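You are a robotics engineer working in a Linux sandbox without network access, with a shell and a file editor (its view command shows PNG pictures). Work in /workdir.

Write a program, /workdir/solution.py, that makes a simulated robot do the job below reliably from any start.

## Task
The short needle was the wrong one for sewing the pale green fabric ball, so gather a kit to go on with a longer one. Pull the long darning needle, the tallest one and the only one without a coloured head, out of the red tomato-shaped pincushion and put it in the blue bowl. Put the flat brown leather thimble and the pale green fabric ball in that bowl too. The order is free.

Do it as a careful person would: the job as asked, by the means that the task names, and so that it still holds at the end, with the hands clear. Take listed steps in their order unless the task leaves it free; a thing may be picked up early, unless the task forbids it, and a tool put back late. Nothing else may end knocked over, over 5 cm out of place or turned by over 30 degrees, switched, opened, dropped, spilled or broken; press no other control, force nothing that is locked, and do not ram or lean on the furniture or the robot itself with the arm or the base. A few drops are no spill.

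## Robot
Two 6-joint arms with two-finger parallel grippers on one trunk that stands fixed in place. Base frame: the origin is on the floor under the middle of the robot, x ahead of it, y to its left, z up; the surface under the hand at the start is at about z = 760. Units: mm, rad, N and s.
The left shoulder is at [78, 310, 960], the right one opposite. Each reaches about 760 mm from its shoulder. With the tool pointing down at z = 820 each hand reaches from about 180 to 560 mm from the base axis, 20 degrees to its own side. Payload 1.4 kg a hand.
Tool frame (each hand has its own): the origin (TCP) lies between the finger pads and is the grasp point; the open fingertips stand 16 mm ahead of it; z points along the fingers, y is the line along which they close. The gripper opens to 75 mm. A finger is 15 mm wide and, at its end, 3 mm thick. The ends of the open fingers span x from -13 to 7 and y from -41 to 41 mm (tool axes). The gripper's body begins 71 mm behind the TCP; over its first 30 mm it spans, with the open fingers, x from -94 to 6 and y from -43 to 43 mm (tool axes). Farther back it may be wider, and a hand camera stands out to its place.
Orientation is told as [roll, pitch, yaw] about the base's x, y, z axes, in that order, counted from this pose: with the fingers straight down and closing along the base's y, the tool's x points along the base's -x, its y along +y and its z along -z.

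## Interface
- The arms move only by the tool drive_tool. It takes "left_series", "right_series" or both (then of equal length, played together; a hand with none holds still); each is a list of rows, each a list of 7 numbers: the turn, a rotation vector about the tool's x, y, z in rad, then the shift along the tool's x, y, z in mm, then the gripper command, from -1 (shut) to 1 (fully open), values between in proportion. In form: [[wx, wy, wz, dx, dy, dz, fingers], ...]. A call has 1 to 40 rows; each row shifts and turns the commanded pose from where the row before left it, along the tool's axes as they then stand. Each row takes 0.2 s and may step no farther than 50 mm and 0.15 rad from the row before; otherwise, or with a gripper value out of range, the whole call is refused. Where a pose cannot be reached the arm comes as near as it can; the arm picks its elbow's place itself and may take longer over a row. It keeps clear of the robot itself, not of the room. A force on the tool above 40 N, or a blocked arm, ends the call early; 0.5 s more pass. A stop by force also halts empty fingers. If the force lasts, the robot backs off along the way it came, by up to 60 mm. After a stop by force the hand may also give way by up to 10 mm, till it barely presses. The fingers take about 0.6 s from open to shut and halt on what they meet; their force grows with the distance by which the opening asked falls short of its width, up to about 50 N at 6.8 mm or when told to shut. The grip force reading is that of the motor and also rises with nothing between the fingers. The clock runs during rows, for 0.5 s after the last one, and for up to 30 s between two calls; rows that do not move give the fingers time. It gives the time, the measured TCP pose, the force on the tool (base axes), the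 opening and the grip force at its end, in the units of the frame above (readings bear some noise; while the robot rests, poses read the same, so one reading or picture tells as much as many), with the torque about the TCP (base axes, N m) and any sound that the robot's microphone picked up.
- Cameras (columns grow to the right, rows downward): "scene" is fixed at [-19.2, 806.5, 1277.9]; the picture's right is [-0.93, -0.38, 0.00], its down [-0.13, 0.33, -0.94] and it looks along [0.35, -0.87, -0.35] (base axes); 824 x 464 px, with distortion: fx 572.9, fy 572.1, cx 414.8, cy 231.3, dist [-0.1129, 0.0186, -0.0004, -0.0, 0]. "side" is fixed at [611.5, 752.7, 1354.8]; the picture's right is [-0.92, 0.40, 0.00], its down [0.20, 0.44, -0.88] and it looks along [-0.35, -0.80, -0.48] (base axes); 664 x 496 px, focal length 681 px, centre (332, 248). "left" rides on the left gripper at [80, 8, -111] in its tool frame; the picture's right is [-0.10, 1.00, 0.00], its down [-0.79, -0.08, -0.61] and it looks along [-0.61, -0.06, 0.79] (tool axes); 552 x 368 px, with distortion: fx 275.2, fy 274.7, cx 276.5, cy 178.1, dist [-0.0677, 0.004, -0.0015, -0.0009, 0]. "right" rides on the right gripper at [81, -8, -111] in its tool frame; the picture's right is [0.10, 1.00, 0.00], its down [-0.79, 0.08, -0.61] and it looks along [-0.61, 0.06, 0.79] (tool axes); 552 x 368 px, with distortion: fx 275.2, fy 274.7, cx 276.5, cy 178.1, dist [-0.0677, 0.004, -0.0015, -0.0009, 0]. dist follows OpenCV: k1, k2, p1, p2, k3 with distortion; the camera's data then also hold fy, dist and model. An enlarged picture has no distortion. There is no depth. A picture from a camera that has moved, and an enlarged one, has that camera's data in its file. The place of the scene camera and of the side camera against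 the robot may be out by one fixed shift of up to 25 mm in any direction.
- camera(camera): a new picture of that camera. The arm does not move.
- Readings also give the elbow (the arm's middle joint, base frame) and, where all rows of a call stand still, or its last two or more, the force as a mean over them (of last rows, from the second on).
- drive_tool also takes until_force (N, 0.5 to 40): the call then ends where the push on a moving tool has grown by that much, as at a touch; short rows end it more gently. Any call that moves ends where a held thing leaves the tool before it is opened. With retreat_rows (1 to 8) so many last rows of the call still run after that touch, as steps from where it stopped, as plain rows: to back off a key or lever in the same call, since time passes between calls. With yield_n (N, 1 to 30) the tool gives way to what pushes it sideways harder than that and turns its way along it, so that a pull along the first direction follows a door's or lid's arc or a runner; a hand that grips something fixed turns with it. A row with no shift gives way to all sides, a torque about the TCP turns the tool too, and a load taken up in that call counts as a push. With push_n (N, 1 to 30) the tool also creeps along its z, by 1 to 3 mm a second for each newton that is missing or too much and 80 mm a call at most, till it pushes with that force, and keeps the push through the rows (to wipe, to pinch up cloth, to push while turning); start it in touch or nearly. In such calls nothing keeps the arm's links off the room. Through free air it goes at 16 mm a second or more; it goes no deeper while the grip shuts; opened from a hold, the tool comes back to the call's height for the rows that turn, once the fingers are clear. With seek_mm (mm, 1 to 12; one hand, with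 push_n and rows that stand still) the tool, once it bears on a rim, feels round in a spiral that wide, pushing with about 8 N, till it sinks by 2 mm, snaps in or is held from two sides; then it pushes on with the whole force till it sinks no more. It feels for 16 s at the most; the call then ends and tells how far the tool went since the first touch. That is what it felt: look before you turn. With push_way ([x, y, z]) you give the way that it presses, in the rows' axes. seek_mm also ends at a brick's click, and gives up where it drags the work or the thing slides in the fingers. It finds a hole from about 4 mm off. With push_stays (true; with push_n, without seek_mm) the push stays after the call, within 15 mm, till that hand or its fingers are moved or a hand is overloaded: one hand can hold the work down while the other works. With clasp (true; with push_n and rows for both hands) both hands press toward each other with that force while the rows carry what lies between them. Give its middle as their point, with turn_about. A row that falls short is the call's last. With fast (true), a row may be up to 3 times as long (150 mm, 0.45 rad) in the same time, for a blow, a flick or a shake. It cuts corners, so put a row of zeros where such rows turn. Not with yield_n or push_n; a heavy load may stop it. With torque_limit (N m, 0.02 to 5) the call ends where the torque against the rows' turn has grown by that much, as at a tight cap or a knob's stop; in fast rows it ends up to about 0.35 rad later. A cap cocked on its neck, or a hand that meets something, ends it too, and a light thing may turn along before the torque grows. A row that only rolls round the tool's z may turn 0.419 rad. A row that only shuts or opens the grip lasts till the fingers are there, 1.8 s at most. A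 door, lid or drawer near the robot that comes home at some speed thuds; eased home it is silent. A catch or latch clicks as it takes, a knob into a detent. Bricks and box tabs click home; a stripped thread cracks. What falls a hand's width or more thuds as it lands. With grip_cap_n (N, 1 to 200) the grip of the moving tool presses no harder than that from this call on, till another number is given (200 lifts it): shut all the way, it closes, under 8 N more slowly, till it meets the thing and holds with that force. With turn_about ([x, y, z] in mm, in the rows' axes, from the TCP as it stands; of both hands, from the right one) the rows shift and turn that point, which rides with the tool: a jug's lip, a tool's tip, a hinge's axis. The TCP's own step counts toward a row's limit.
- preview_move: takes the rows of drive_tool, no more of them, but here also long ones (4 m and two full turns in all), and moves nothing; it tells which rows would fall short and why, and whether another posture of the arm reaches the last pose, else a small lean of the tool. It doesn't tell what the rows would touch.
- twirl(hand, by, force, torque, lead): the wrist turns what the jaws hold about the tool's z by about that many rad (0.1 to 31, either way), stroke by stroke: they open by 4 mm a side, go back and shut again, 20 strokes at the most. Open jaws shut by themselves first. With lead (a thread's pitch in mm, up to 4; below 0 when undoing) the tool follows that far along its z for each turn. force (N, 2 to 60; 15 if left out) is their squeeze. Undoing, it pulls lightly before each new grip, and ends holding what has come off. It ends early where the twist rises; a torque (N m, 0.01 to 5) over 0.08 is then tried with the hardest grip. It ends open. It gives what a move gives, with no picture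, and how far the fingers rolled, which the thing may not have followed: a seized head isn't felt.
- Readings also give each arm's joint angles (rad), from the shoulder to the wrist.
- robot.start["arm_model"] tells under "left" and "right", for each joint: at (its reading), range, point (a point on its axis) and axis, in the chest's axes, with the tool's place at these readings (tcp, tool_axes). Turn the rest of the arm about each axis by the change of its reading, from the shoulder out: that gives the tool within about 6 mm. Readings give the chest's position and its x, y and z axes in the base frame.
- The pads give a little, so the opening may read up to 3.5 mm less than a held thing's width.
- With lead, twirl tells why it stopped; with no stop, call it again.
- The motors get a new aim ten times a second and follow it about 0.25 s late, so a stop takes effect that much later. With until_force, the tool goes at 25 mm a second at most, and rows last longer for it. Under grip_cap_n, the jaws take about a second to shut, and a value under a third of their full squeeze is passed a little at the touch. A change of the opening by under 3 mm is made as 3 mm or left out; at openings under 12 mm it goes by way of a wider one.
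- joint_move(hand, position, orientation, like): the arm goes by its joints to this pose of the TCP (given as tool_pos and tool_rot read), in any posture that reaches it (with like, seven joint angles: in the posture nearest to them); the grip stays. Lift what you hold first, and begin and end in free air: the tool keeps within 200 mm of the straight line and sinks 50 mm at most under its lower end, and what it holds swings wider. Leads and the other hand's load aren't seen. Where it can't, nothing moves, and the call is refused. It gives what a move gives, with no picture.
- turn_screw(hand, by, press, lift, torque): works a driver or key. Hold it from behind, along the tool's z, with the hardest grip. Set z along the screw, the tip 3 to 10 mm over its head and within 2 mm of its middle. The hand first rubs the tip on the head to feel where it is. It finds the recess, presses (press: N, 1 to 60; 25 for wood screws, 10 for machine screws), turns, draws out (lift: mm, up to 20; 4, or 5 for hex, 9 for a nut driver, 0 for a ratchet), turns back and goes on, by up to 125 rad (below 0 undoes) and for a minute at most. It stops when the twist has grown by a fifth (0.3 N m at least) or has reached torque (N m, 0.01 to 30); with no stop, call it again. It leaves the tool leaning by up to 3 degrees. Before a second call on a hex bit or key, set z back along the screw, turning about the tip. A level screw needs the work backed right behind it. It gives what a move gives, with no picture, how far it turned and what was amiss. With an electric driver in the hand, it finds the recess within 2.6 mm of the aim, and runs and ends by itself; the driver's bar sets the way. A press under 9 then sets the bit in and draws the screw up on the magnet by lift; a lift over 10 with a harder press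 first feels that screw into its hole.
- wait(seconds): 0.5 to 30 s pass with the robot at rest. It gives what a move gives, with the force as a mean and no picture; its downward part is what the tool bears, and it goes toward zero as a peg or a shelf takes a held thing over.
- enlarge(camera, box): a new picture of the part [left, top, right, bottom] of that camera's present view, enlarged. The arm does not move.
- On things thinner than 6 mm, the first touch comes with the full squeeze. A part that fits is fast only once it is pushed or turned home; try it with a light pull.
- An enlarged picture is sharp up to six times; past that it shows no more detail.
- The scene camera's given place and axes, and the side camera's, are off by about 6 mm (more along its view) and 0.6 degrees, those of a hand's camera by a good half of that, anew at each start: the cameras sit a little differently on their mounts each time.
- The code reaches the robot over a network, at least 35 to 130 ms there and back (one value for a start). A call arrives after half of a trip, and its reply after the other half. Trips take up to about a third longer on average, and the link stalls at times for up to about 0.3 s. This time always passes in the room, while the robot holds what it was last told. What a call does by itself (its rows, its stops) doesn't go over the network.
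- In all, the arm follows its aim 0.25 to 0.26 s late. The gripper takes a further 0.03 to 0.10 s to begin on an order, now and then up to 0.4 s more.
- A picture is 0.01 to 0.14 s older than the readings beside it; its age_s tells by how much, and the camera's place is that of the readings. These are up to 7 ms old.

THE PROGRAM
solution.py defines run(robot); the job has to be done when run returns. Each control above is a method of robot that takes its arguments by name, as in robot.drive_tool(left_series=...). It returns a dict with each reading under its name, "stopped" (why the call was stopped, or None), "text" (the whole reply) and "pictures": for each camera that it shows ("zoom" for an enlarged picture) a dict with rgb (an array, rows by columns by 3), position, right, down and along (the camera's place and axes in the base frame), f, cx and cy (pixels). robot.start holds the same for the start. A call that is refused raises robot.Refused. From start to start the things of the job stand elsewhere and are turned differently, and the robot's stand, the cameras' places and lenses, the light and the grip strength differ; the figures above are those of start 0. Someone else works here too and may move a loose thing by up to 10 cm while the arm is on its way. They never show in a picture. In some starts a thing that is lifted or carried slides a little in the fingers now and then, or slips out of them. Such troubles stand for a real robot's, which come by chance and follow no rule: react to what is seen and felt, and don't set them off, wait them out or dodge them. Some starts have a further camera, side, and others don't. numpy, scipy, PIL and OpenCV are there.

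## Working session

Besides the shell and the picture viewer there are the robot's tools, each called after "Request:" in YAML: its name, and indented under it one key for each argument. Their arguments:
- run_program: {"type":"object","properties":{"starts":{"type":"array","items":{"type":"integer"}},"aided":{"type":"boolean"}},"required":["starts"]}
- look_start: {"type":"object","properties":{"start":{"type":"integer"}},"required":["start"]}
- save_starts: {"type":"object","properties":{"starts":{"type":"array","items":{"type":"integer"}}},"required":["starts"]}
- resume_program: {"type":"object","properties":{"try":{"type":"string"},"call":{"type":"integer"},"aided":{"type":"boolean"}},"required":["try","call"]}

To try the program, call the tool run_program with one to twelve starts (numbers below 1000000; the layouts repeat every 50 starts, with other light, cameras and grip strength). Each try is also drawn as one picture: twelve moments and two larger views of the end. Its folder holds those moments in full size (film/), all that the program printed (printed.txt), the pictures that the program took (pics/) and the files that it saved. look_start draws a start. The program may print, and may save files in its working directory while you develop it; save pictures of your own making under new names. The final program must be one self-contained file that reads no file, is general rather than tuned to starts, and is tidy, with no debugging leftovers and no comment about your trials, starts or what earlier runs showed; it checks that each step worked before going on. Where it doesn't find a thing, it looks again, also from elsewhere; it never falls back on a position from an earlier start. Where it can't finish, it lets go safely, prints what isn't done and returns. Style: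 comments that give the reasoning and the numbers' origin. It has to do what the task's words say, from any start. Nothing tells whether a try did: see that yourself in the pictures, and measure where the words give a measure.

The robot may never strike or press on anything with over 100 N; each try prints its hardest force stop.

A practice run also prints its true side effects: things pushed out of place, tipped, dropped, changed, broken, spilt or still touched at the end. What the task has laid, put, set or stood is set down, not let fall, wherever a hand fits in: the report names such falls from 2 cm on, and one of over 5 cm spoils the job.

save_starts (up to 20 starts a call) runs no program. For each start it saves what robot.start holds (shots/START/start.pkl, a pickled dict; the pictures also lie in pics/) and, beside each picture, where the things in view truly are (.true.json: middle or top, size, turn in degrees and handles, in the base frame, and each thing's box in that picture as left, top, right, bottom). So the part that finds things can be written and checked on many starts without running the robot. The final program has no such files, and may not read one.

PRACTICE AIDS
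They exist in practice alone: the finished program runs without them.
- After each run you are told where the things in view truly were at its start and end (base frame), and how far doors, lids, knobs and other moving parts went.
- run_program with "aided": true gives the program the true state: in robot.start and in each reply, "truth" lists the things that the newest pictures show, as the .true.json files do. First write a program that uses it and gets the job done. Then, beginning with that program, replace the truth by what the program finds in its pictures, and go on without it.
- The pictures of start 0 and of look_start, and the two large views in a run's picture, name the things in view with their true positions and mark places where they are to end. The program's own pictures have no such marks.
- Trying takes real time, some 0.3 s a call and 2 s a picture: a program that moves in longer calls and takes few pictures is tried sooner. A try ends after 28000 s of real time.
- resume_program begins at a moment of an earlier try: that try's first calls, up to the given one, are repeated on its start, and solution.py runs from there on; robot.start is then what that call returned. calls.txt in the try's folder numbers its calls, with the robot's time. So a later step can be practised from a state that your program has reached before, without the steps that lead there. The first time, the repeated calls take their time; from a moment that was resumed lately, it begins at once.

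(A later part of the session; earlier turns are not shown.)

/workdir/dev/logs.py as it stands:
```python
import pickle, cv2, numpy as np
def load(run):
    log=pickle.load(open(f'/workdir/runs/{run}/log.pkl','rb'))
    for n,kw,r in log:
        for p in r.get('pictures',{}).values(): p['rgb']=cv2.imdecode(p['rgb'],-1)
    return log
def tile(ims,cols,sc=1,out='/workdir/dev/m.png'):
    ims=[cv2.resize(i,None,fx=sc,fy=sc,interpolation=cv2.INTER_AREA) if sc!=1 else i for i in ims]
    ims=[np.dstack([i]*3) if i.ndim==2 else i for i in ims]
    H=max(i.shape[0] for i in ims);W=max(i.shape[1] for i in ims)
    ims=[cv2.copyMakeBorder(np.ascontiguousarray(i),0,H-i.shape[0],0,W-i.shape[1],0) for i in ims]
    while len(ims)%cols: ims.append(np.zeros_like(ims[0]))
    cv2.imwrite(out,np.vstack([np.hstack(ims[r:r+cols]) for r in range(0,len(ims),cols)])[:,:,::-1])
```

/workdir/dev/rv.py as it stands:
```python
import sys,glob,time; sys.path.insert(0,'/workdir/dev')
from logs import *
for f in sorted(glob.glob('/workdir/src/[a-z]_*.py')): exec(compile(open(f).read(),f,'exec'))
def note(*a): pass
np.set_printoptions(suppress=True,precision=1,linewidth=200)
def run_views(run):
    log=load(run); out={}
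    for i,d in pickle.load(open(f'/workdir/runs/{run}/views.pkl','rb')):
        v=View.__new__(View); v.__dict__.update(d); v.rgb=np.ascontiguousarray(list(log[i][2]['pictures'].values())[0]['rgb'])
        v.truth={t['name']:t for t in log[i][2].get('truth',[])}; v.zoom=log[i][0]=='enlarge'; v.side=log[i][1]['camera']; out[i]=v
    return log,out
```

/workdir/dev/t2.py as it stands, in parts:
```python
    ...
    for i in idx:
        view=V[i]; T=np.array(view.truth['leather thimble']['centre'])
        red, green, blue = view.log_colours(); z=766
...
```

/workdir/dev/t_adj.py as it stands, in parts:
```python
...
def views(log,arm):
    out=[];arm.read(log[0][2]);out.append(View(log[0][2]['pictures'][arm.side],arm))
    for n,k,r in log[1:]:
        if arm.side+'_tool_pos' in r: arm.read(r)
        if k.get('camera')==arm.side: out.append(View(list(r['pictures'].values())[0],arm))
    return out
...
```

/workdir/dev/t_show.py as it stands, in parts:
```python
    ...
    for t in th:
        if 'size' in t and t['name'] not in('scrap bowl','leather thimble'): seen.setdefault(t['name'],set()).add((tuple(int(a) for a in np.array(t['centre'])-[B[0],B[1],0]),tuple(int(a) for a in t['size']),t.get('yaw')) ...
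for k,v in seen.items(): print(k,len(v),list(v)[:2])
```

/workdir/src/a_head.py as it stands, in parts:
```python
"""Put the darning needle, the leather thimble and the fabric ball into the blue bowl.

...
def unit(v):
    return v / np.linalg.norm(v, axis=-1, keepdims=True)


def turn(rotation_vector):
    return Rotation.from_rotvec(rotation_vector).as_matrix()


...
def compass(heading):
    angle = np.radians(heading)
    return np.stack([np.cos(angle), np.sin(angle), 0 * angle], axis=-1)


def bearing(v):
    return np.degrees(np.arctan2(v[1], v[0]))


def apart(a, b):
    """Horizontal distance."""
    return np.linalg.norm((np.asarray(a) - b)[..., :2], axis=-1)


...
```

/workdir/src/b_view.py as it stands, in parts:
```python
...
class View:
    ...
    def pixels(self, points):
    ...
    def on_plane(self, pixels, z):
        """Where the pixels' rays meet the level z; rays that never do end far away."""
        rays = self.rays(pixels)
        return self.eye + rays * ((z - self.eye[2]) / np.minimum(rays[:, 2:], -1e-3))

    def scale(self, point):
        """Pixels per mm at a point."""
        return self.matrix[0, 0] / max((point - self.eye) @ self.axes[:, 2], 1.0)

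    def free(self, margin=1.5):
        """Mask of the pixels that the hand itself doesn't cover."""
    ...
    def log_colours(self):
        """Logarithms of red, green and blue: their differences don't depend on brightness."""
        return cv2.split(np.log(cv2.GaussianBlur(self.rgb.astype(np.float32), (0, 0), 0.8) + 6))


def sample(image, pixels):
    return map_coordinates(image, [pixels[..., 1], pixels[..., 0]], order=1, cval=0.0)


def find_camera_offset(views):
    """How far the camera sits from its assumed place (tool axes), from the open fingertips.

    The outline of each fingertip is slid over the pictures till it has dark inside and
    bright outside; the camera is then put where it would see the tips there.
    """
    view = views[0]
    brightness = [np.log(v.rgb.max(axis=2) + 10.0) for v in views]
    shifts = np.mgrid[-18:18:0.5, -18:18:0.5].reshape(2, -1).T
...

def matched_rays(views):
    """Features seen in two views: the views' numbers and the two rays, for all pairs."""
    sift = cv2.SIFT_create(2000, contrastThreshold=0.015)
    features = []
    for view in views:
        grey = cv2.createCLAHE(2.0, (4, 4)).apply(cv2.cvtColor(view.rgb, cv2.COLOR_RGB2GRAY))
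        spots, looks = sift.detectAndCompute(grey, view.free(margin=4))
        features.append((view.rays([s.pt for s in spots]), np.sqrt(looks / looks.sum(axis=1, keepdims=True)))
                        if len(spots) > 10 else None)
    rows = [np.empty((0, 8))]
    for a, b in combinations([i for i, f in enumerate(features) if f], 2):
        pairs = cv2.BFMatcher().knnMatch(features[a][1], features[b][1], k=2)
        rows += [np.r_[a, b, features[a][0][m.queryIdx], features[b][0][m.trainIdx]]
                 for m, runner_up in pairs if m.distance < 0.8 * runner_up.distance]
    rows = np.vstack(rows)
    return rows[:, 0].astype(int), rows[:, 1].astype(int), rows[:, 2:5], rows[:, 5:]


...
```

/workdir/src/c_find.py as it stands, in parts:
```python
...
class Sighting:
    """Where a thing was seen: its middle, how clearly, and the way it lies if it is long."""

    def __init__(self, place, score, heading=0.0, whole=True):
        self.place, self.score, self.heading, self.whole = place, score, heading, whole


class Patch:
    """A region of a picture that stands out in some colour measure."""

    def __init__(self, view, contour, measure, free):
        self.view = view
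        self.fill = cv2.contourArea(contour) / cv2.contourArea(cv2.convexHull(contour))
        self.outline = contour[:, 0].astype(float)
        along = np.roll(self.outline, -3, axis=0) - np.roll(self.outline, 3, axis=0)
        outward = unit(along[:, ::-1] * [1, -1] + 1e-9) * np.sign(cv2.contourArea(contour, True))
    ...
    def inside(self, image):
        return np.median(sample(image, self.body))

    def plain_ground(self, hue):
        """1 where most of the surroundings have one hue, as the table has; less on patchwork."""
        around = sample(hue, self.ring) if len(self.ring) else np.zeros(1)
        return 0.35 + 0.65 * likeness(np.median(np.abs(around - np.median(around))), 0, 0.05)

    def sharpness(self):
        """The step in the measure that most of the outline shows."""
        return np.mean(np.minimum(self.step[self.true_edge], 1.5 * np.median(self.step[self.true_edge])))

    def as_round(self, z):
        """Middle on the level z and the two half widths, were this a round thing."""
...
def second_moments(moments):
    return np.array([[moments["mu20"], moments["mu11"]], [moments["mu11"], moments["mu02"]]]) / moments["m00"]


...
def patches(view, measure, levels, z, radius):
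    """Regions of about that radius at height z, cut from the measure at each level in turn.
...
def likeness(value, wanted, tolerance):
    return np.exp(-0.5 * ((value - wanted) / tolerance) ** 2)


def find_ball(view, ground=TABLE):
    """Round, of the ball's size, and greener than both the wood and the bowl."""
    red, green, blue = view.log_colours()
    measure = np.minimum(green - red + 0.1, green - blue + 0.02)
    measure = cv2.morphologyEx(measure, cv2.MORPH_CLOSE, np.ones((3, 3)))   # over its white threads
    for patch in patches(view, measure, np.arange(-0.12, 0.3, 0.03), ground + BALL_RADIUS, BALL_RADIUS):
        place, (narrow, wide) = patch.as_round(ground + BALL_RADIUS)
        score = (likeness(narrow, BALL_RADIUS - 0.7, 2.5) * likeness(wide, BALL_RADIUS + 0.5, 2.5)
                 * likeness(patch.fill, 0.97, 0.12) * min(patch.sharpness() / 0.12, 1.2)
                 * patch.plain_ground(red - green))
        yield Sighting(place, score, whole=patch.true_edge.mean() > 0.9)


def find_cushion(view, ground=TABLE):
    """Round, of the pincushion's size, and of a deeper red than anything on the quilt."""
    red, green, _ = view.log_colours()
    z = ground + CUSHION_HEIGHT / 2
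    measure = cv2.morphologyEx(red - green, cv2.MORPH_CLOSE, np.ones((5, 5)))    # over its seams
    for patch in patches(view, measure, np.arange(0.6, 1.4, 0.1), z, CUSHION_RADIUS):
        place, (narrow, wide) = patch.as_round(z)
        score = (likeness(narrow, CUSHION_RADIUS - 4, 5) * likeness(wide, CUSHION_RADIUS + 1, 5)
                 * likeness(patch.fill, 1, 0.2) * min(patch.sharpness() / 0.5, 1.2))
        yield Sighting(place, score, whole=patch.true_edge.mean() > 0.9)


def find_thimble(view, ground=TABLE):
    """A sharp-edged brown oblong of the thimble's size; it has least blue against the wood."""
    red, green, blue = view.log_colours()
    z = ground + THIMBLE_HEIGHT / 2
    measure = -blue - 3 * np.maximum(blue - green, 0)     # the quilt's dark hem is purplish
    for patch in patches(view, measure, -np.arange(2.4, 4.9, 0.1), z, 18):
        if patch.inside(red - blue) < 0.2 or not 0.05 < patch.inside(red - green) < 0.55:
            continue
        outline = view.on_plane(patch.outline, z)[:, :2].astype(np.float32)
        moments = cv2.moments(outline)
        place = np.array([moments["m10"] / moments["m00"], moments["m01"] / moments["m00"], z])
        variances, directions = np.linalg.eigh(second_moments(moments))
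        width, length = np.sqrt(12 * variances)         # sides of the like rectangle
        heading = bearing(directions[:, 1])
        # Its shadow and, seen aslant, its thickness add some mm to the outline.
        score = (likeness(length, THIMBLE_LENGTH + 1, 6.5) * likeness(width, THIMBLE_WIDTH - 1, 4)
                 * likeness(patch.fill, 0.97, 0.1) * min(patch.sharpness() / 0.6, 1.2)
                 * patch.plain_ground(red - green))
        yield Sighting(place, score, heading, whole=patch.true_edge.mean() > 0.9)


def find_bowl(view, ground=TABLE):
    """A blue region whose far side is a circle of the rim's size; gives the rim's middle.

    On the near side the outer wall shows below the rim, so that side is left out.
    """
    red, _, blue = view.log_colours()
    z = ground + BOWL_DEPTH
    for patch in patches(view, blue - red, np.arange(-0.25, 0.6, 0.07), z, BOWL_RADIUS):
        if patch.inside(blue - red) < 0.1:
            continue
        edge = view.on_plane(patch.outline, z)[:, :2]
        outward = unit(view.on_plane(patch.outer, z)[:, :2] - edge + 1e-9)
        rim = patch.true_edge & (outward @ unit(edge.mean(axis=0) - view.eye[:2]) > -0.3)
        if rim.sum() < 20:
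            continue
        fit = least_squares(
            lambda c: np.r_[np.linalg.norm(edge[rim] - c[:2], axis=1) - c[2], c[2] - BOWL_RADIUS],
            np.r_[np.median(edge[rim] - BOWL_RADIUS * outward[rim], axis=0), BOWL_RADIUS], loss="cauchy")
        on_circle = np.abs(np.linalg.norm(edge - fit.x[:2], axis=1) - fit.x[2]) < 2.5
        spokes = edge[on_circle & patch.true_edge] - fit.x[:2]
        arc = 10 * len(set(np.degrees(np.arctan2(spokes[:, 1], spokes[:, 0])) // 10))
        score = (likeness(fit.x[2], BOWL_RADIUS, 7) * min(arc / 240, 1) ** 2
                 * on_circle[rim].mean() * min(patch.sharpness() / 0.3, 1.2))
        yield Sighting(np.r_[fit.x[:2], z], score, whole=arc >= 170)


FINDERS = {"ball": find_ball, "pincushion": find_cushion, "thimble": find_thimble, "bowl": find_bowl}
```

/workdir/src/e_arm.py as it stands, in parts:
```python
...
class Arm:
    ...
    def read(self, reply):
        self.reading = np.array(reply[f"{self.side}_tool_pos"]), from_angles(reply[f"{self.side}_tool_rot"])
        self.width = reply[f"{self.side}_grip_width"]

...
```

View /workdir/dev/m.png

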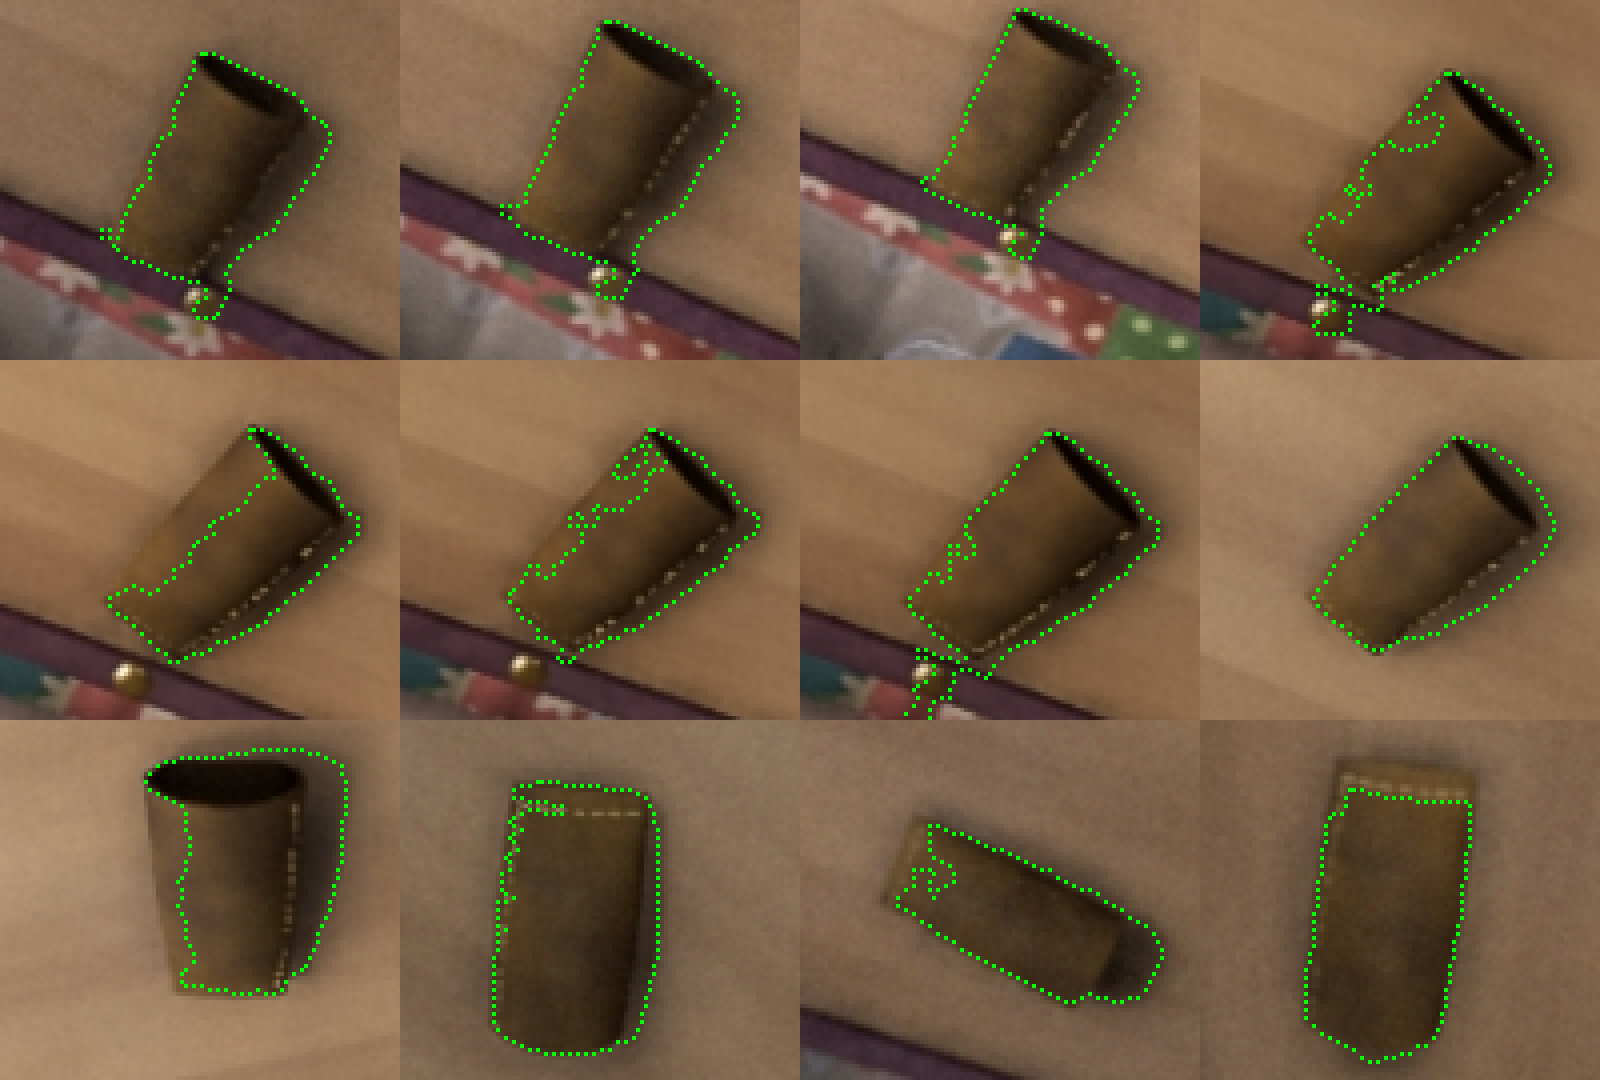

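```bash
cd /workdir; python3 - <<'E'
s=open('src/b_view.py').read()
a=s.index('def find_camera_offset'); b=s.index('def matched_rays')
s=s[:a]+'''def edge_steps(image, corners, shifts):
    """Outside less inside along a line of corners (turning right), for each shift of the line."""
    lengths = np.r_[0, np.linalg.norm(np.diff(corners, axis=0), axis=1).cumsum()]
    line = np.column_stack([np.interp(np.linspace(0, lengths[-1], 61), lengths, c) for c in corners.T])
    middles, outward = (line[1:] + line[:-1]) / 2, 1.2 * unit(np.diff(line, axis=0))[:, ::-1] * [1, -1]
    return sample(image, middles + outward + shifts[:, None]) - sample(image, middles - outward + shifts[:, None])


def find_camera_offset(views):
    """How far the camera sits from its assumed place (tool axes), from the open fingertips.

    The outline of each fingertip is slid over the pictures till it has dark inside and
    bright outside; the camera is then put where it would see the tips there.
    """
    view = views[0]
    brightness = [np.log(v.rgb.max(axis=2) + 10.0) for v in views]
    shifts = np.mgrid[-18:18:0.5, -18:18:0.5].reshape(2, -1).T
    tips, seen = [], []
    for side in (-1, 1):
        # The open tips' inner faces are 38 from the middle (41 outside, 3 thick).
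        corners = np.array([(-TIP_X - 24 * FLARE, 38, TIP_Z - 24), (-TIP_X, 38, TIP_Z),
                            (TIP_X, 38, TIP_Z), (TIP_X, 41, TIP_Z), (TIP_X, 44.5, TIP_Z - 24)])
        corners = view.tcp + (corners * [1, side, 1]) @ view.tool.T
        outline = view.pixels(corners)
        contrast = sum(edge_steps(image, outline[::side], shifts).clip(-0.2, 0.6).mean(axis=1)
                       for image in brightness)
        tips.append(corners[2])
        seen.append(outline[2] + shifts[contrast.argmax()])
    fit = least_squares(lambda d: (view.pixels(tips - view.tool @ d) - seen).ravel(), np.zeros(3))
    # The mount is off by a few mm; more than that, or tips that disagree, is a false match.
    return fit.x if np.abs(fit.fun).max() < 1.5 and np.linalg.norm(fit.x) < 14 else None


'''+s[b:]
open('src/b_view.py','w').write(s)
s=open('src/c_find.py').read()
a=s.index('def find_thimble'); b=s.index('def find_bowl')
s=s[:a]+'''def thimble_shape(place, heading):
    """Points on the thimble: a sleeve, oval at its mouth and sewn flat at its other end."""
    angles = np.arange(12) * np.pi / 6
    mouth = np.column_stack([np.full(12, -1.0), np.cos(angles), np.sin(angles)])
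    seam = [(1, side, top) for side in (-0.85, 0.85) for top in (-0.2, 0.2)]
    points = np.vstack([mouth, seam]) * [THIMBLE_LENGTH, THIMBLE_WIDTH, THIMBLE_HEIGHT] / 2
    return place + points @ turn(np.radians(heading) * UP).T


def fit_thimble(view, brightness, place, heading):
    """Slide and turn the thimble's silhouette onto sharp edges; a shadow's edges are soft."""
    shifts = np.mgrid[-8:8.1:0.7, -8:8.1:0.7].reshape(2, -1).T * view.scale(place)
    fits = []
    for tried in heading + np.add.outer((0, 180), np.arange(-24, 25, 6)).ravel():
        outline = cv2.convexHull(view.pixels(thimble_shape(place, tried)).astype(np.float32))[:, 0]
        edges = np.tanh(edge_steps(brightness, np.vstack([outline, outline[0]]), shifts) / 0.2).mean(axis=1)
        fits.append((edges.max(), tried, *shifts[edges.argmax()]))
    edges, heading, *shift = max(fits)
    return edges, view.on_plane(view.pixels(place) + shift, place[2])[0], heading


def find_thimble(view, ground=TABLE):
    """A sharp-edged brown oblong of the thimble's size; it has least blue against the wood."""
    red, green, blue = view.log_colours()
    z = ground + THIMBLE_HEIGHT / 2
    measure = -blue - 3 * np.maximum(blue - green, 0)     # the quilt's dark hem is purplish
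    rough = []
    for patch in patches(view, measure, -np.arange(2.4, 4.9, 0.1), z, 18):
        if patch.inside(red - blue) < 0.2 or not 0.05 < patch.inside(red - green) < 0.55:
            continue
        moments = cv2.moments(view.on_plane(patch.outline, z)[:, :2].astype(np.float32))
        place = np.array([moments["m10"] / moments["m00"], moments["m01"] / moments["m00"], z])
        variances, directions = np.linalg.eigh(second_moments(moments))
        width, length = np.sqrt(12 * variances)         # sides of the like rectangle
        # Its shadow and, seen aslant, its thickness add some mm to the outline.
        score = (likeness(length, THIMBLE_LENGTH + 2, 11) * likeness(width, THIMBLE_WIDTH, 7)
                 * likeness(patch.fill, 0.97, 0.25) * min(patch.sharpness() / 0.4, 1)
                 * patch.plain_ground(red - green))
        rough.append(Sighting(place, score, bearing(directions[:, 1]), patch.true_edge.mean() > 0.9))
    for guess in distinct(rough, lambda sighting: sighting.score)[:4]:
        edges, place, heading = fit_thimble(view, blue, guess.place, guess.heading)
        body = view.pixels(np.vstack([place + f * (thimble_shape(place, heading) - place) for f in (0.3, 0.7)]))
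        brown = np.mean(np.abs(sample(red - green, body) - 0.3) < 0.2)
        s = Sighting(place, guess.score * edges * brown, heading, guess.whole); s.dbg = guess.score, edges, brown
        yield s


'''+s[b:]
s=s.replace('''class Patch:''','''def distinct(sightings, merit):
    """The best sighting of each place, the best of all first."""
    best = []
    for sighting in sorted(sightings, key=merit, reverse=True):
        if sighting.score > 0.08 and all(apart(sighting.place, other.place) > 30 for other in best):
            best.append(sighting)
    return best


class Patch:''')
open('src/c_find.py','w').write(s)
E
cat > dev/t3.py <<'E'
from rv import *
# t3.py name runs-glob : true/false scores
name=sys.argv[1]; key={'thimble':'leather thimble','ball':'fabric ball','bowl':'scrap bowl','pincushion':'pincushion'}[name]
T=[];F=[];ims=[]
def crop(v,p,txt):
    u,w=v.pixels(p).astype(int); h=int(min(130,(90 if name=='bowl' else 45)*v.scale(p))); im=cv2.copyMakeBorder(v.rgb,200,200,200,200,0)[w+200-h:w+200+h,u+200-h:u+200+h]
    if im.size==0: return np.zeros((160,160,3),np.uint8)
    im=cv2.resize(im,(160,160)); cv2.putText(im,txt,(2,12),0,0.42,(255,255,0),1); return im
for run in sorted(sum((glob.glob('runs/'+g) for g in sys.argv[2:]),[])):
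    log,V=run_views(run[5:]); n={}; last={}
    for i,v in V.items():
        last.update(v.truth); n[v.side]=n.get(v.side,0)+1
        if v.zoom or n[v.side]<=3 or key not in last: continue
        t=last[key]; P=np.array(t['centre'],float)
        if name!='bowl' and P[2]>{'ball':778,'thimble':769,'pincushion':790}[name]: continue
        if name=='bowl': P[2]=803
        S=distinct(list(FINDERS[name](v)),lambda s:s.score); tag=run.split('start')[1]+':'+str(i)
        px=v.pixels(P+np.array([[0,0,0],[20,0,0],[-20,0,0],[0,20,0],[0,-20,0]])); vis=(sample(v.free().astype(float),px)>0.9).all() and np.linalg.norm(P-v.eye)<330
        good=[s for s in S if apart(s.place,P)<28]
        if vis and key in v.truth: T.append((good[0].score if good else 0,tag,getattr(good[0],'dbg',()) if good else (),apart(good[0].place,P) if good else 0,(good[0].heading-t['yaw']+90)%180-90 if good else 0,crop(v,P,tag+' %.2f'%(good[0].score if good else 0))))
        F+=[(s.score,tag,getattr(s,'dbg',()),crop(v,s.place,tag+' F%.2f'%s.score)) for s in S if s not in good]
T.sort(key=lambda a:a[0]);F.sort(key=lambda a:-a[0])
print('true',len(T),np.percentile([t[0] for t in T],[0,5,10,25,50,90]).round(2).tolist(),'err',np.percentile([t[3] for t in T],[50,90]),'head',np.percentile([abs(t[4]) for t in T],[50,90,100]))
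for t in T[:8]: print(' T %.2f'%t[0],t[1],np.round(t[2],2).tolist(),end=';')
print('\nfalse',len(F))
for t in F[:8]: print(' F %.2f'%t[0],t[1],np.round(t[2],2).tolist(),end=';')
print()
tile([t[-1] for t in T[:16]]+[t[-1] for t in F[:16]],8)
E
time python3 dev/t3.py thimble '00[78]*'; python3 - <<'E'
import sys; sys.path.insert(0,'/workdir/dev')
from rv import *
for r in ('008_start1','008_start6','008_start8'):
    log,V=run_views(r); print(find_camera_offset([V[3],V[5],V[7]]))
E
```

```text
true 31 [0.25, 0.27, 0.33, 0.52, 0.68, 0.88] err [ 4.3 12.1] head [ 2.   4.8 14.8]
 T 0.25 5:79 [0.56, 0.47, 0.94]; T 0.26 8:70 [0.37, 0.74, 0.94]; T 0.27 8:102 [0.38, 0.78, 0.94]; T 0.33 8:100 [0.48, 0.71, 0.97]; T 0.38 8:105 [0.56, 0.7, 0.97]; T 0.38 8:98 [0.43, 0.88, 1.0]; T 0.41 8:82 [0.5, 0.83, 1.0]; T 0.50 8:56 [0.55, 0.9, 1.0];
false 97
 F 0.72 6:35 [0.91, 0.8, 1.0]; F 0.51 8:89 [0.91, 0.75, 0.75]; F 0.42 0:33 [0.69, 0.84, 0.72]; F 0.40 8:9 [0.55, 0.72, 1.0]; F 0.39 5:60 [0.45, 0.86, 1.0]; F 0.38 8:65 [0.75, 0.62, 0.81]; F 0.37 8:72 [0.62, 0.6, 1.0]; F 0.37 5:69 [0.66, 0.63, 0.88];
[-5.8 -0.7  5.1]
[-1.8  2.  -2.3]
[1.8 1.1 0.8]
real	0m12.232s
user	0m12.405s
sys	0m0.410s
```

View /workdir/dev/m.png

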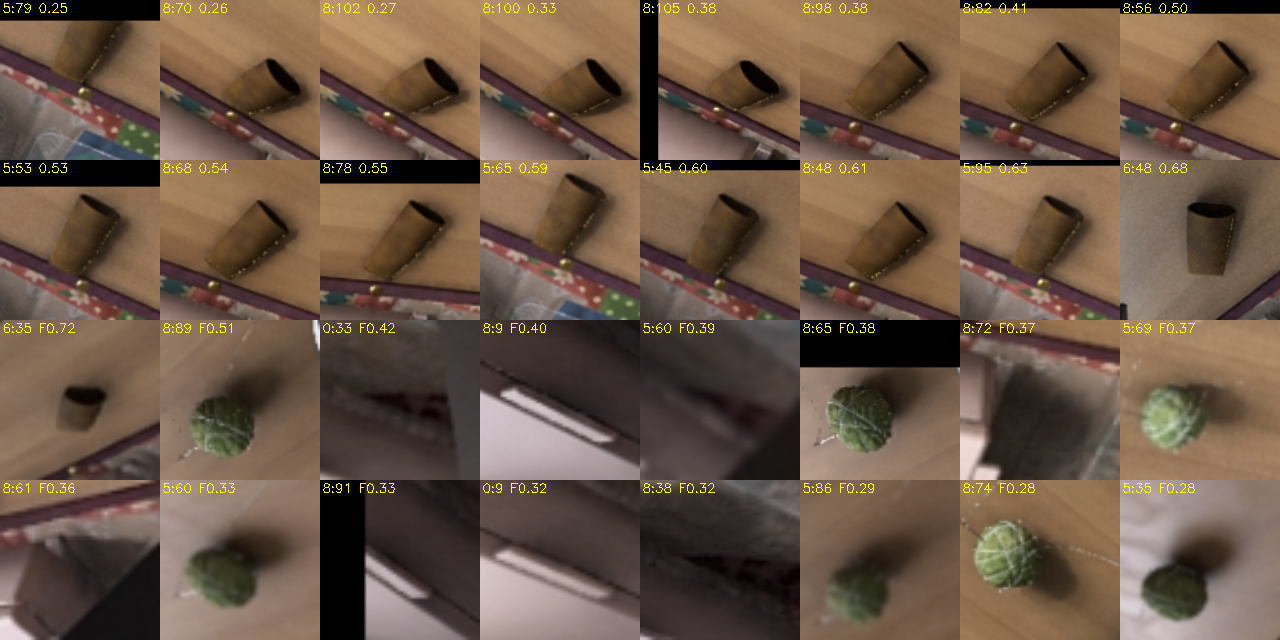

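```bash
cd /workdir; python3 - <<'E'
s=open('src/c_find.py').read()
s=s.replace('''        brown = np.mean(np.abs(sample(red - green, body) - 0.3) < 0.2)
        s = Sighting(place, guess.score * edges * brown, heading, guess.whole); s.dbg = guess.score, edges, brown
''','''        brown = np.mean((np.abs(sample(red - green, body) - 0.3) < 0.2) & (sample(green - blue, body) > 0.1))
        s = Sighting(place, guess.score ** 0.5 * max(edges, 0) ** 1.5 * brown ** 4, heading, guess.whole); s.dbg = guess.score, edges, brown, np.median(sample(red - green, body)), np.median(sample(green - blue, body)),np.median(sample(red - blue, body))
''')
s=s.replace("for f in (0.3, 0.7)]","for f in (0.3, 0.6)]")
open('src/c_find.py','w').write(s)
E
python3 dev/t3.py thimble '00[78]*'; cp dev/m.png dev/m1.png; python3 dev/t3.py bowl '00[78]*';  cp dev/m.png dev/m2.png;  python3 dev/t3.py ball '00[78]*'; cp dev/m.png dev/m3.png; python3 - <<'E'
import cv2,numpy as np
cv2.imwrite('/workdir/dev/m.png',np.vstack([cv2.imread(f'/workdir/dev/m{i}.png')[[*range(160),*range(320,480)]] for i in (1,2,3)]))
E
```

```text
true 31 [0.21, 0.33, 0.39, 0.58, 0.68, 0.89] err [ 4.3 12.1] head [ 2.   4.8 14.8]
 T 0.21 5:79 [0.56, 0.47, 0.97, 0.28, 0.43, 0.71]; T 0.28 8:102 [0.38, 0.78, 0.91, 0.33, 0.5, 0.85]; T 0.37 8:100 [0.48, 0.71, 0.97, 0.33, 0.5, 0.83]; T 0.39 8:70 [0.37, 0.74, 1.0, 0.33, 0.51, 0.85]; T 0.39 8:105 [0.56, 0.7, 0.97, 0.32, 0.48, 0.79]; T 0.53 8:82 [0.5, 0.83, 1.0, 0.32, 0.52, 0.85]; T 0.54 8:98 [0.43, 0.88, 1.0, 0.33, 0.52, 0.85]; T 0.58 5:53 [0.68, 0.79, 1.0, 0.29, 0.43, 0.71];
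false 60
 F 0.68 6:35 [0.91, 0.8, 1.0, 0.25, 0.28, 0.54]; F 0.40 5:35 [0.39, 0.82, 0.97, 0.28, 0.29, 0.57]; F 0.39 5:69 [0.32, 0.78, 1.0, 0.3, 0.42, 0.73]; F 0.32 8:72 [0.62, 0.6, 0.97, 0.18, 0.14, 0.33]; F 0.32 8:68 [0.25, 0.73, 1.0, 0.19, 0.41, 0.6]; F 0.30 6:35 [0.42, 0.71, 0.94, 0.23, 0.27, 0.5]; F 0.25 8:98 [0.18, 0.71, 1.0, 0.17, 0.43, 0.6]; F 0.25 8:84 [0.1, 0.84, 1.0, 0.18, 0.42, 0.6];
true 74 [0.0, 0.49, 0.54, 0.92, 1.17, 1.2] err [ 7.9 17.3] head [57. 84. 88.]
 T 0.00 5:117 []; T 0.31 12:30 []; T 0.47 12:50 []; T 0.49 12:79 []; T 0.49 12:81 []; T 0.50 0:65 []; T 0.53 12:58 []; T 0.53 12:60 [];
false 89
 F 0.59 5:117 []; F 0.27 4:30 []; F 0.26 4:9 []; F 0.23 3:9 []; F 0.22 8:80 []; F 0.22 8:76 []; F 0.22 5:77 []; F 0.21 8:65 [];
true 37 [0.39, 0.78, 0.88, 1.01, 1.08, 1.17] err [ 5. 11.] head [90. 90. 90.]
 T 0.39 1:58 []; T 0.73 12:50 []; T 0.79 1:51 []; T 0.87 1:38 []; T 0.89 0:53 []; T 0.94 0:68 []; T 0.97 2:50 []; T 0.99 6:67 [];
false 38
 F 0.64 8:52 []; F 0.45 8:100 []; F 0.35 5:73 []; F 0.34 8:98 []; F 0.34 8:68 []; F 0.33 8:61 []; F 0.25 5:81 []; F 0.24 8:84 [];
```

View /workdir/dev/m.png

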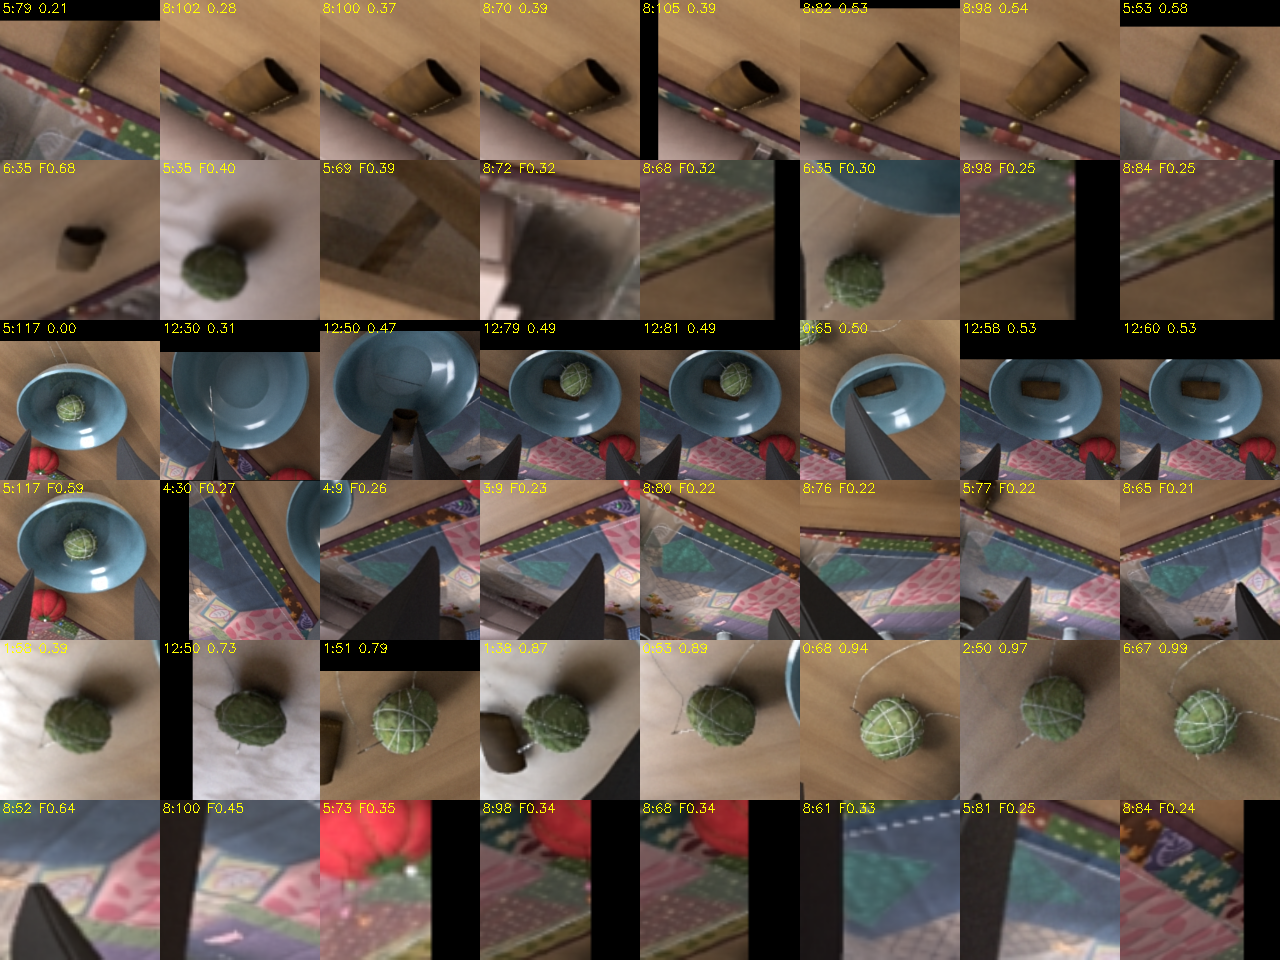

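```bash
cd /workdir; python3 - <<'E'
s=open('src/c_find.py').read()
a=s.index('def find_bowl'); b=s.index('FINDERS =')
s=s[:a]+'''def find_bowl(view, ground=TABLE):
    """A blue region bounded by a circle of the rim's size; gives the rim's middle."""
    red, _, blue = view.log_colours()
    z = ground + BOWL_DEPTH
    rough = []
    for patch in patches(view, blue - red, np.arange(-0.25, 0.6, 0.07), z, BOWL_RADIUS):
        edge = view.on_plane(patch.outline, z)[:, :2]
        outward = unit(view.on_plane(patch.outer, z)[:, :2] - edge + 1e-9)
        # On the near side the outer wall shows below the rim, so that side is left out.
        rim = patch.true_edge & (outward @ unit(edge.mean(axis=0) - view.eye[:2]) > -0.3)
        if patch.inside(blue - red) < 0.1 or rim.sum() < 20:
            continue
        fit = least_squares(
            lambda c: np.r_[np.linalg.norm(edge[rim] - c[:2], axis=1) - c[2], c[2] - BOWL_RADIUS],
            np.r_[np.median(edge[rim] - BOWL_RADIUS * outward[rim], axis=0), BOWL_RADIUS], loss="cauchy")
        on_circle = np.abs(np.linalg.norm(edge - fit.x[:2], axis=1) - fit.x[2]) < 2.5
        arc = 10 * len(set(bearing((edge[on_circle & patch.true_edge] - fit.x[:2]).T) // 10))
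        score = likeness(fit.x[2], BOWL_RADIUS, 9) * min(arc / 200, 1) * on_circle[rim].mean() ** 0.5
        rough.append(Sighting(np.r_[fit.x[:2], z], score, size=fit.x[2]))
    free = view.free().astype(np.float32)
    for guess in distinct(rough, lambda sighting: sighting.score)[:3]:
        # The rim is bluer than wood, and lighter than the quilt's blue and its own outer wall.
        circle = guess.size * compass(np.arange(0, 360, 6))
        rings = [view.pixels(guess.place + size * circle) for size in np.arange(0.94, 1.09, 0.01)]
        shown = sample(free, rings[-1]) > 0.9
        steps = [-np.diff([sample(image, ring) for ring in rings[k::3]], axis=0).min(axis=0)
                 for image in (blue, blue - red) for k in range(3)]
        edges = np.tanh(np.max(steps, axis=0) / 0.15)[shown].sum() / max(shown.sum(), 30)
        inside = view.pixels(guess.place + np.array([0.6, 0.75, 0.9])[:, None, None] * circle)
        blues = np.sum(sample((blue - red) * free, inside) > 0.05) / max(sample(free, inside).sum(), 30)
        s = Sighting(guess.place, guess.score * edges ** 2 * blues ** 2, whole=shown.mean() > 0.55); s.dbg = guess.score, edges, blues, guess.size
        yield s


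'''+s[b:]
s=s.replace('''    def __init__(self, place, score, heading=0.0, whole=True):
        self.place, self.score, self.heading, self.whole = place, score, heading, whole''','''    def __init__(self, place, score, heading=0.0, whole=True, size=0.0):
        self.place, self.score, self.heading, self.whole, self.size = place, score, heading, whole, size''')
s=s.replace('''        place, (narrow, wide) = patch.as_round(ground + BALL_RADIUS)
''','''        if patch.inside(green - blue) < 0.15 or patch.inside(green - red) < -0.05:
            continue
        place, (narrow, wide) = patch.as_round(ground + BALL_RADIUS)
''')
s=s.replace('''        yield Sighting(place, score, whole=patch.true_edge.mean() > 0.9)


def find_cushion''','''        s = Sighting(place, score, whole=patch.true_edge.mean() > 0.9); s.dbg = patch.inside(green - blue), patch.inside(green - red), narrow, wide
        yield s


def find_cushion''')
open('src/c_find.py','w').write(s)
E
python3 dev/t3.py bowl '00[78]*';python3 dev/t3.py ball '00[78]*'; sed -n 1,60p dev/t_det.py
```

```text
true 74 [0.0, 0.42, 0.45, 0.66, 0.87, 0.96] err [ 7.9 18. ] head [57. 84. 88.]
 T 0.00 5:117 []; T 0.31 5:102 [0.87, 0.6, 1.0, 58.82]; T 0.37 3:70 [0.83, 0.73, 0.91, 60.15]; T 0.41 0:75 [0.77, 0.95, 0.76, 65.59]; T 0.43 12:50 [0.68, 0.85, 0.93, 61.8]; T 0.43 12:72 [0.68, 0.91, 0.87, 61.73]; T 0.45 0:65 [0.76, 0.93, 0.82, 64.25]; T 0.45 12:79 [0.64, 0.93, 0.91, 62.46];
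false 15
 F 0.45 5:117 [0.65, 0.91, 0.92, 69.32]; F 0.23 3:45 [0.5, 0.67, 1.0, 60.58]; F 0.13 2:27 [0.39, 0.6, 0.96, 60.81]; F 0.12 2:44 [0.43, 0.7, 0.76, 60.73]; F 0.11 2:42 [0.41, 0.69, 0.76, 60.74]; F 0.10 8:52 [0.48, 0.61, 0.75, 61.62]; F 0.10 5:117 [0.38, 0.59, 0.85, 58.32]; F 0.09 5:121 [0.35, 0.67, 0.76, 54.33];
true 37 [0.39, 0.78, 0.88, 1.01, 1.08, 1.17] err [ 5. 11.] head [90. 90. 90.]
 T 0.39 1:58 [0.45, 0.03, 15.14, 16.3]; T 0.73 12:50 [0.4, 0.07, 15.32, 17.4]; T 0.79 1:51 [0.32, 0.08, 16.27, 17.55]; T 0.87 1:38 [0.37, 0.09, 15.45, 16.57]; T 0.89 0:53 [0.39, 0.07, 15.59, 16.75]; T 0.94 0:68 [0.3, 0.07, 16.31, 16.82]; T 0.97 2:50 [0.31, 0.08, 16.02, 16.6]; T 0.99 6:67 [0.26, 0.12, 16.2, 16.62];
false 6
 F 0.34 8:68 [0.15, 0.04, 12.06, 14.8]; F 0.16 5:65 [0.43, 0.14, 11.85, 16.0]; F 0.14 3:48 [0.23, 0.1, 10.18, 17.56]; F 0.13 5:53 [0.43, 0.13, 11.0, 16.42]; F 0.10 6:45 [0.41, 0.16, 13.08, 17.79]; F 0.09 5:79 [0.44, 0.14, 10.78, 14.27];
exec(open('dev/t_adj.py').read().split("if __name__")[0])
names={'ball':'fabric ball','pincushion':'pincushion','thimble':'leather thimble','bowl':'scrap bowl'}
sets=[]
for i in range(30):
    r=pickle.load(open(f'shots/{i}/start.pkl','rb'));import json
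    th={t['name']:t for t in json.load(open(f'shots/{i}/pics/000_right.true.json'))['things']}
    for side in('right','left'): sets.append((f's{i}{side[0]}',View(r['pictures'][side],FA(r,side)),th))
for run in sys.argv[1:]:
    run=run.split('/')[-1];log=load(run);th=truth(log)
    for side in('right','left'):
        for j,v in enumerate(views(log,FA(log[0][2],side))[1:]): sets.append((f'{run[4:]}{side[0]}{j}',v,th))
bad=[];stat={k:[] for k in names};t0=time.time()
for tag,v,th in sets:
    if v.matrix[0,0]>300: continue
    th['pincushion']={'centre':np.array(th['fabric ball']['centre'])+[140,280,7]}
    fr=v.free()
    for k,n in names.items():
        C=np.array(th[n]['centre']);u=v.pixels(C);rad={'ball':17,'pincushion':33,'thimble':22,'bowl':55}[k]*v.scale(C)
        ring=u+rad*np.array([[np.cos(a),np.sin(a)] for a in np.arange(0,6.28,.4)]); vis=(sample(fr.astype(float),ring)>.9).mean()
        S=sorted(FINDERS[k](v),key=lambda s:-s.score); tol=25+0.15*np.linalg.norm(C-v.eye)
        good=[s for s in S if apart(s.place,C)<tol]; false=[s for s in S if apart(s.place,C)>=tol]
        g=good[0].score if good else 0; f=false[0].score if false else 0
        stat[k].append((vis,g,f))
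        if (vis>.95 and g<.3) or f>.3:
            p=false[0].place if f>.3 else C
            im=cv2.getRectSubPix(v.rgb,(130,100),tuple(map(float,v.pixels(p))));cv2.putText(im,f'{k[:4]} {g:.2f} F{f:.2f}',(1,10),0,.35,(255,255,0));cv2.putText(im,tag,(1,96),0,.35,(255,255,0));bad.append(im)
for k,a in stat.items():
    a=np.array(a);m=a[:,0]>.95;print(k,m.sum(),'true pct',np.percentile(a[m,1],[0,5,10,25,50]).round(2).tolist(),'false',np.percentile(a[:,2],[90,99,100]).round(2).tolist())
print(len(bad),(time.time()-t0)/len(sets));tile(bad[:48],12)
```

```bash
cd /workdir; sed -i 's/patch.inside(green - blue) < 0.15 or/patch.inside(green - blue) < 0.1 or/' src/c_find.py; python3 dev/t_det.py runs/006*
```

```text
ball 61 true pct [0.16, 0.57, 0.7, 0.96, 1.12] false [0.09, 0.38, 0.54]
pincushion 59 true pct [0.37, 0.41, 0.6, 0.75, 0.88] false [0.0, 0.0, 0.0]
thimble 62 true pct [0.14, 0.51, 0.71, 0.79, 0.89] false [0.28, 0.4, 0.67]
bowl 34 true pct [0.2, 0.35, 0.38, 0.58, 0.78] false [0.05, 0.1, 0.15]
16 0.17428403939956275
```

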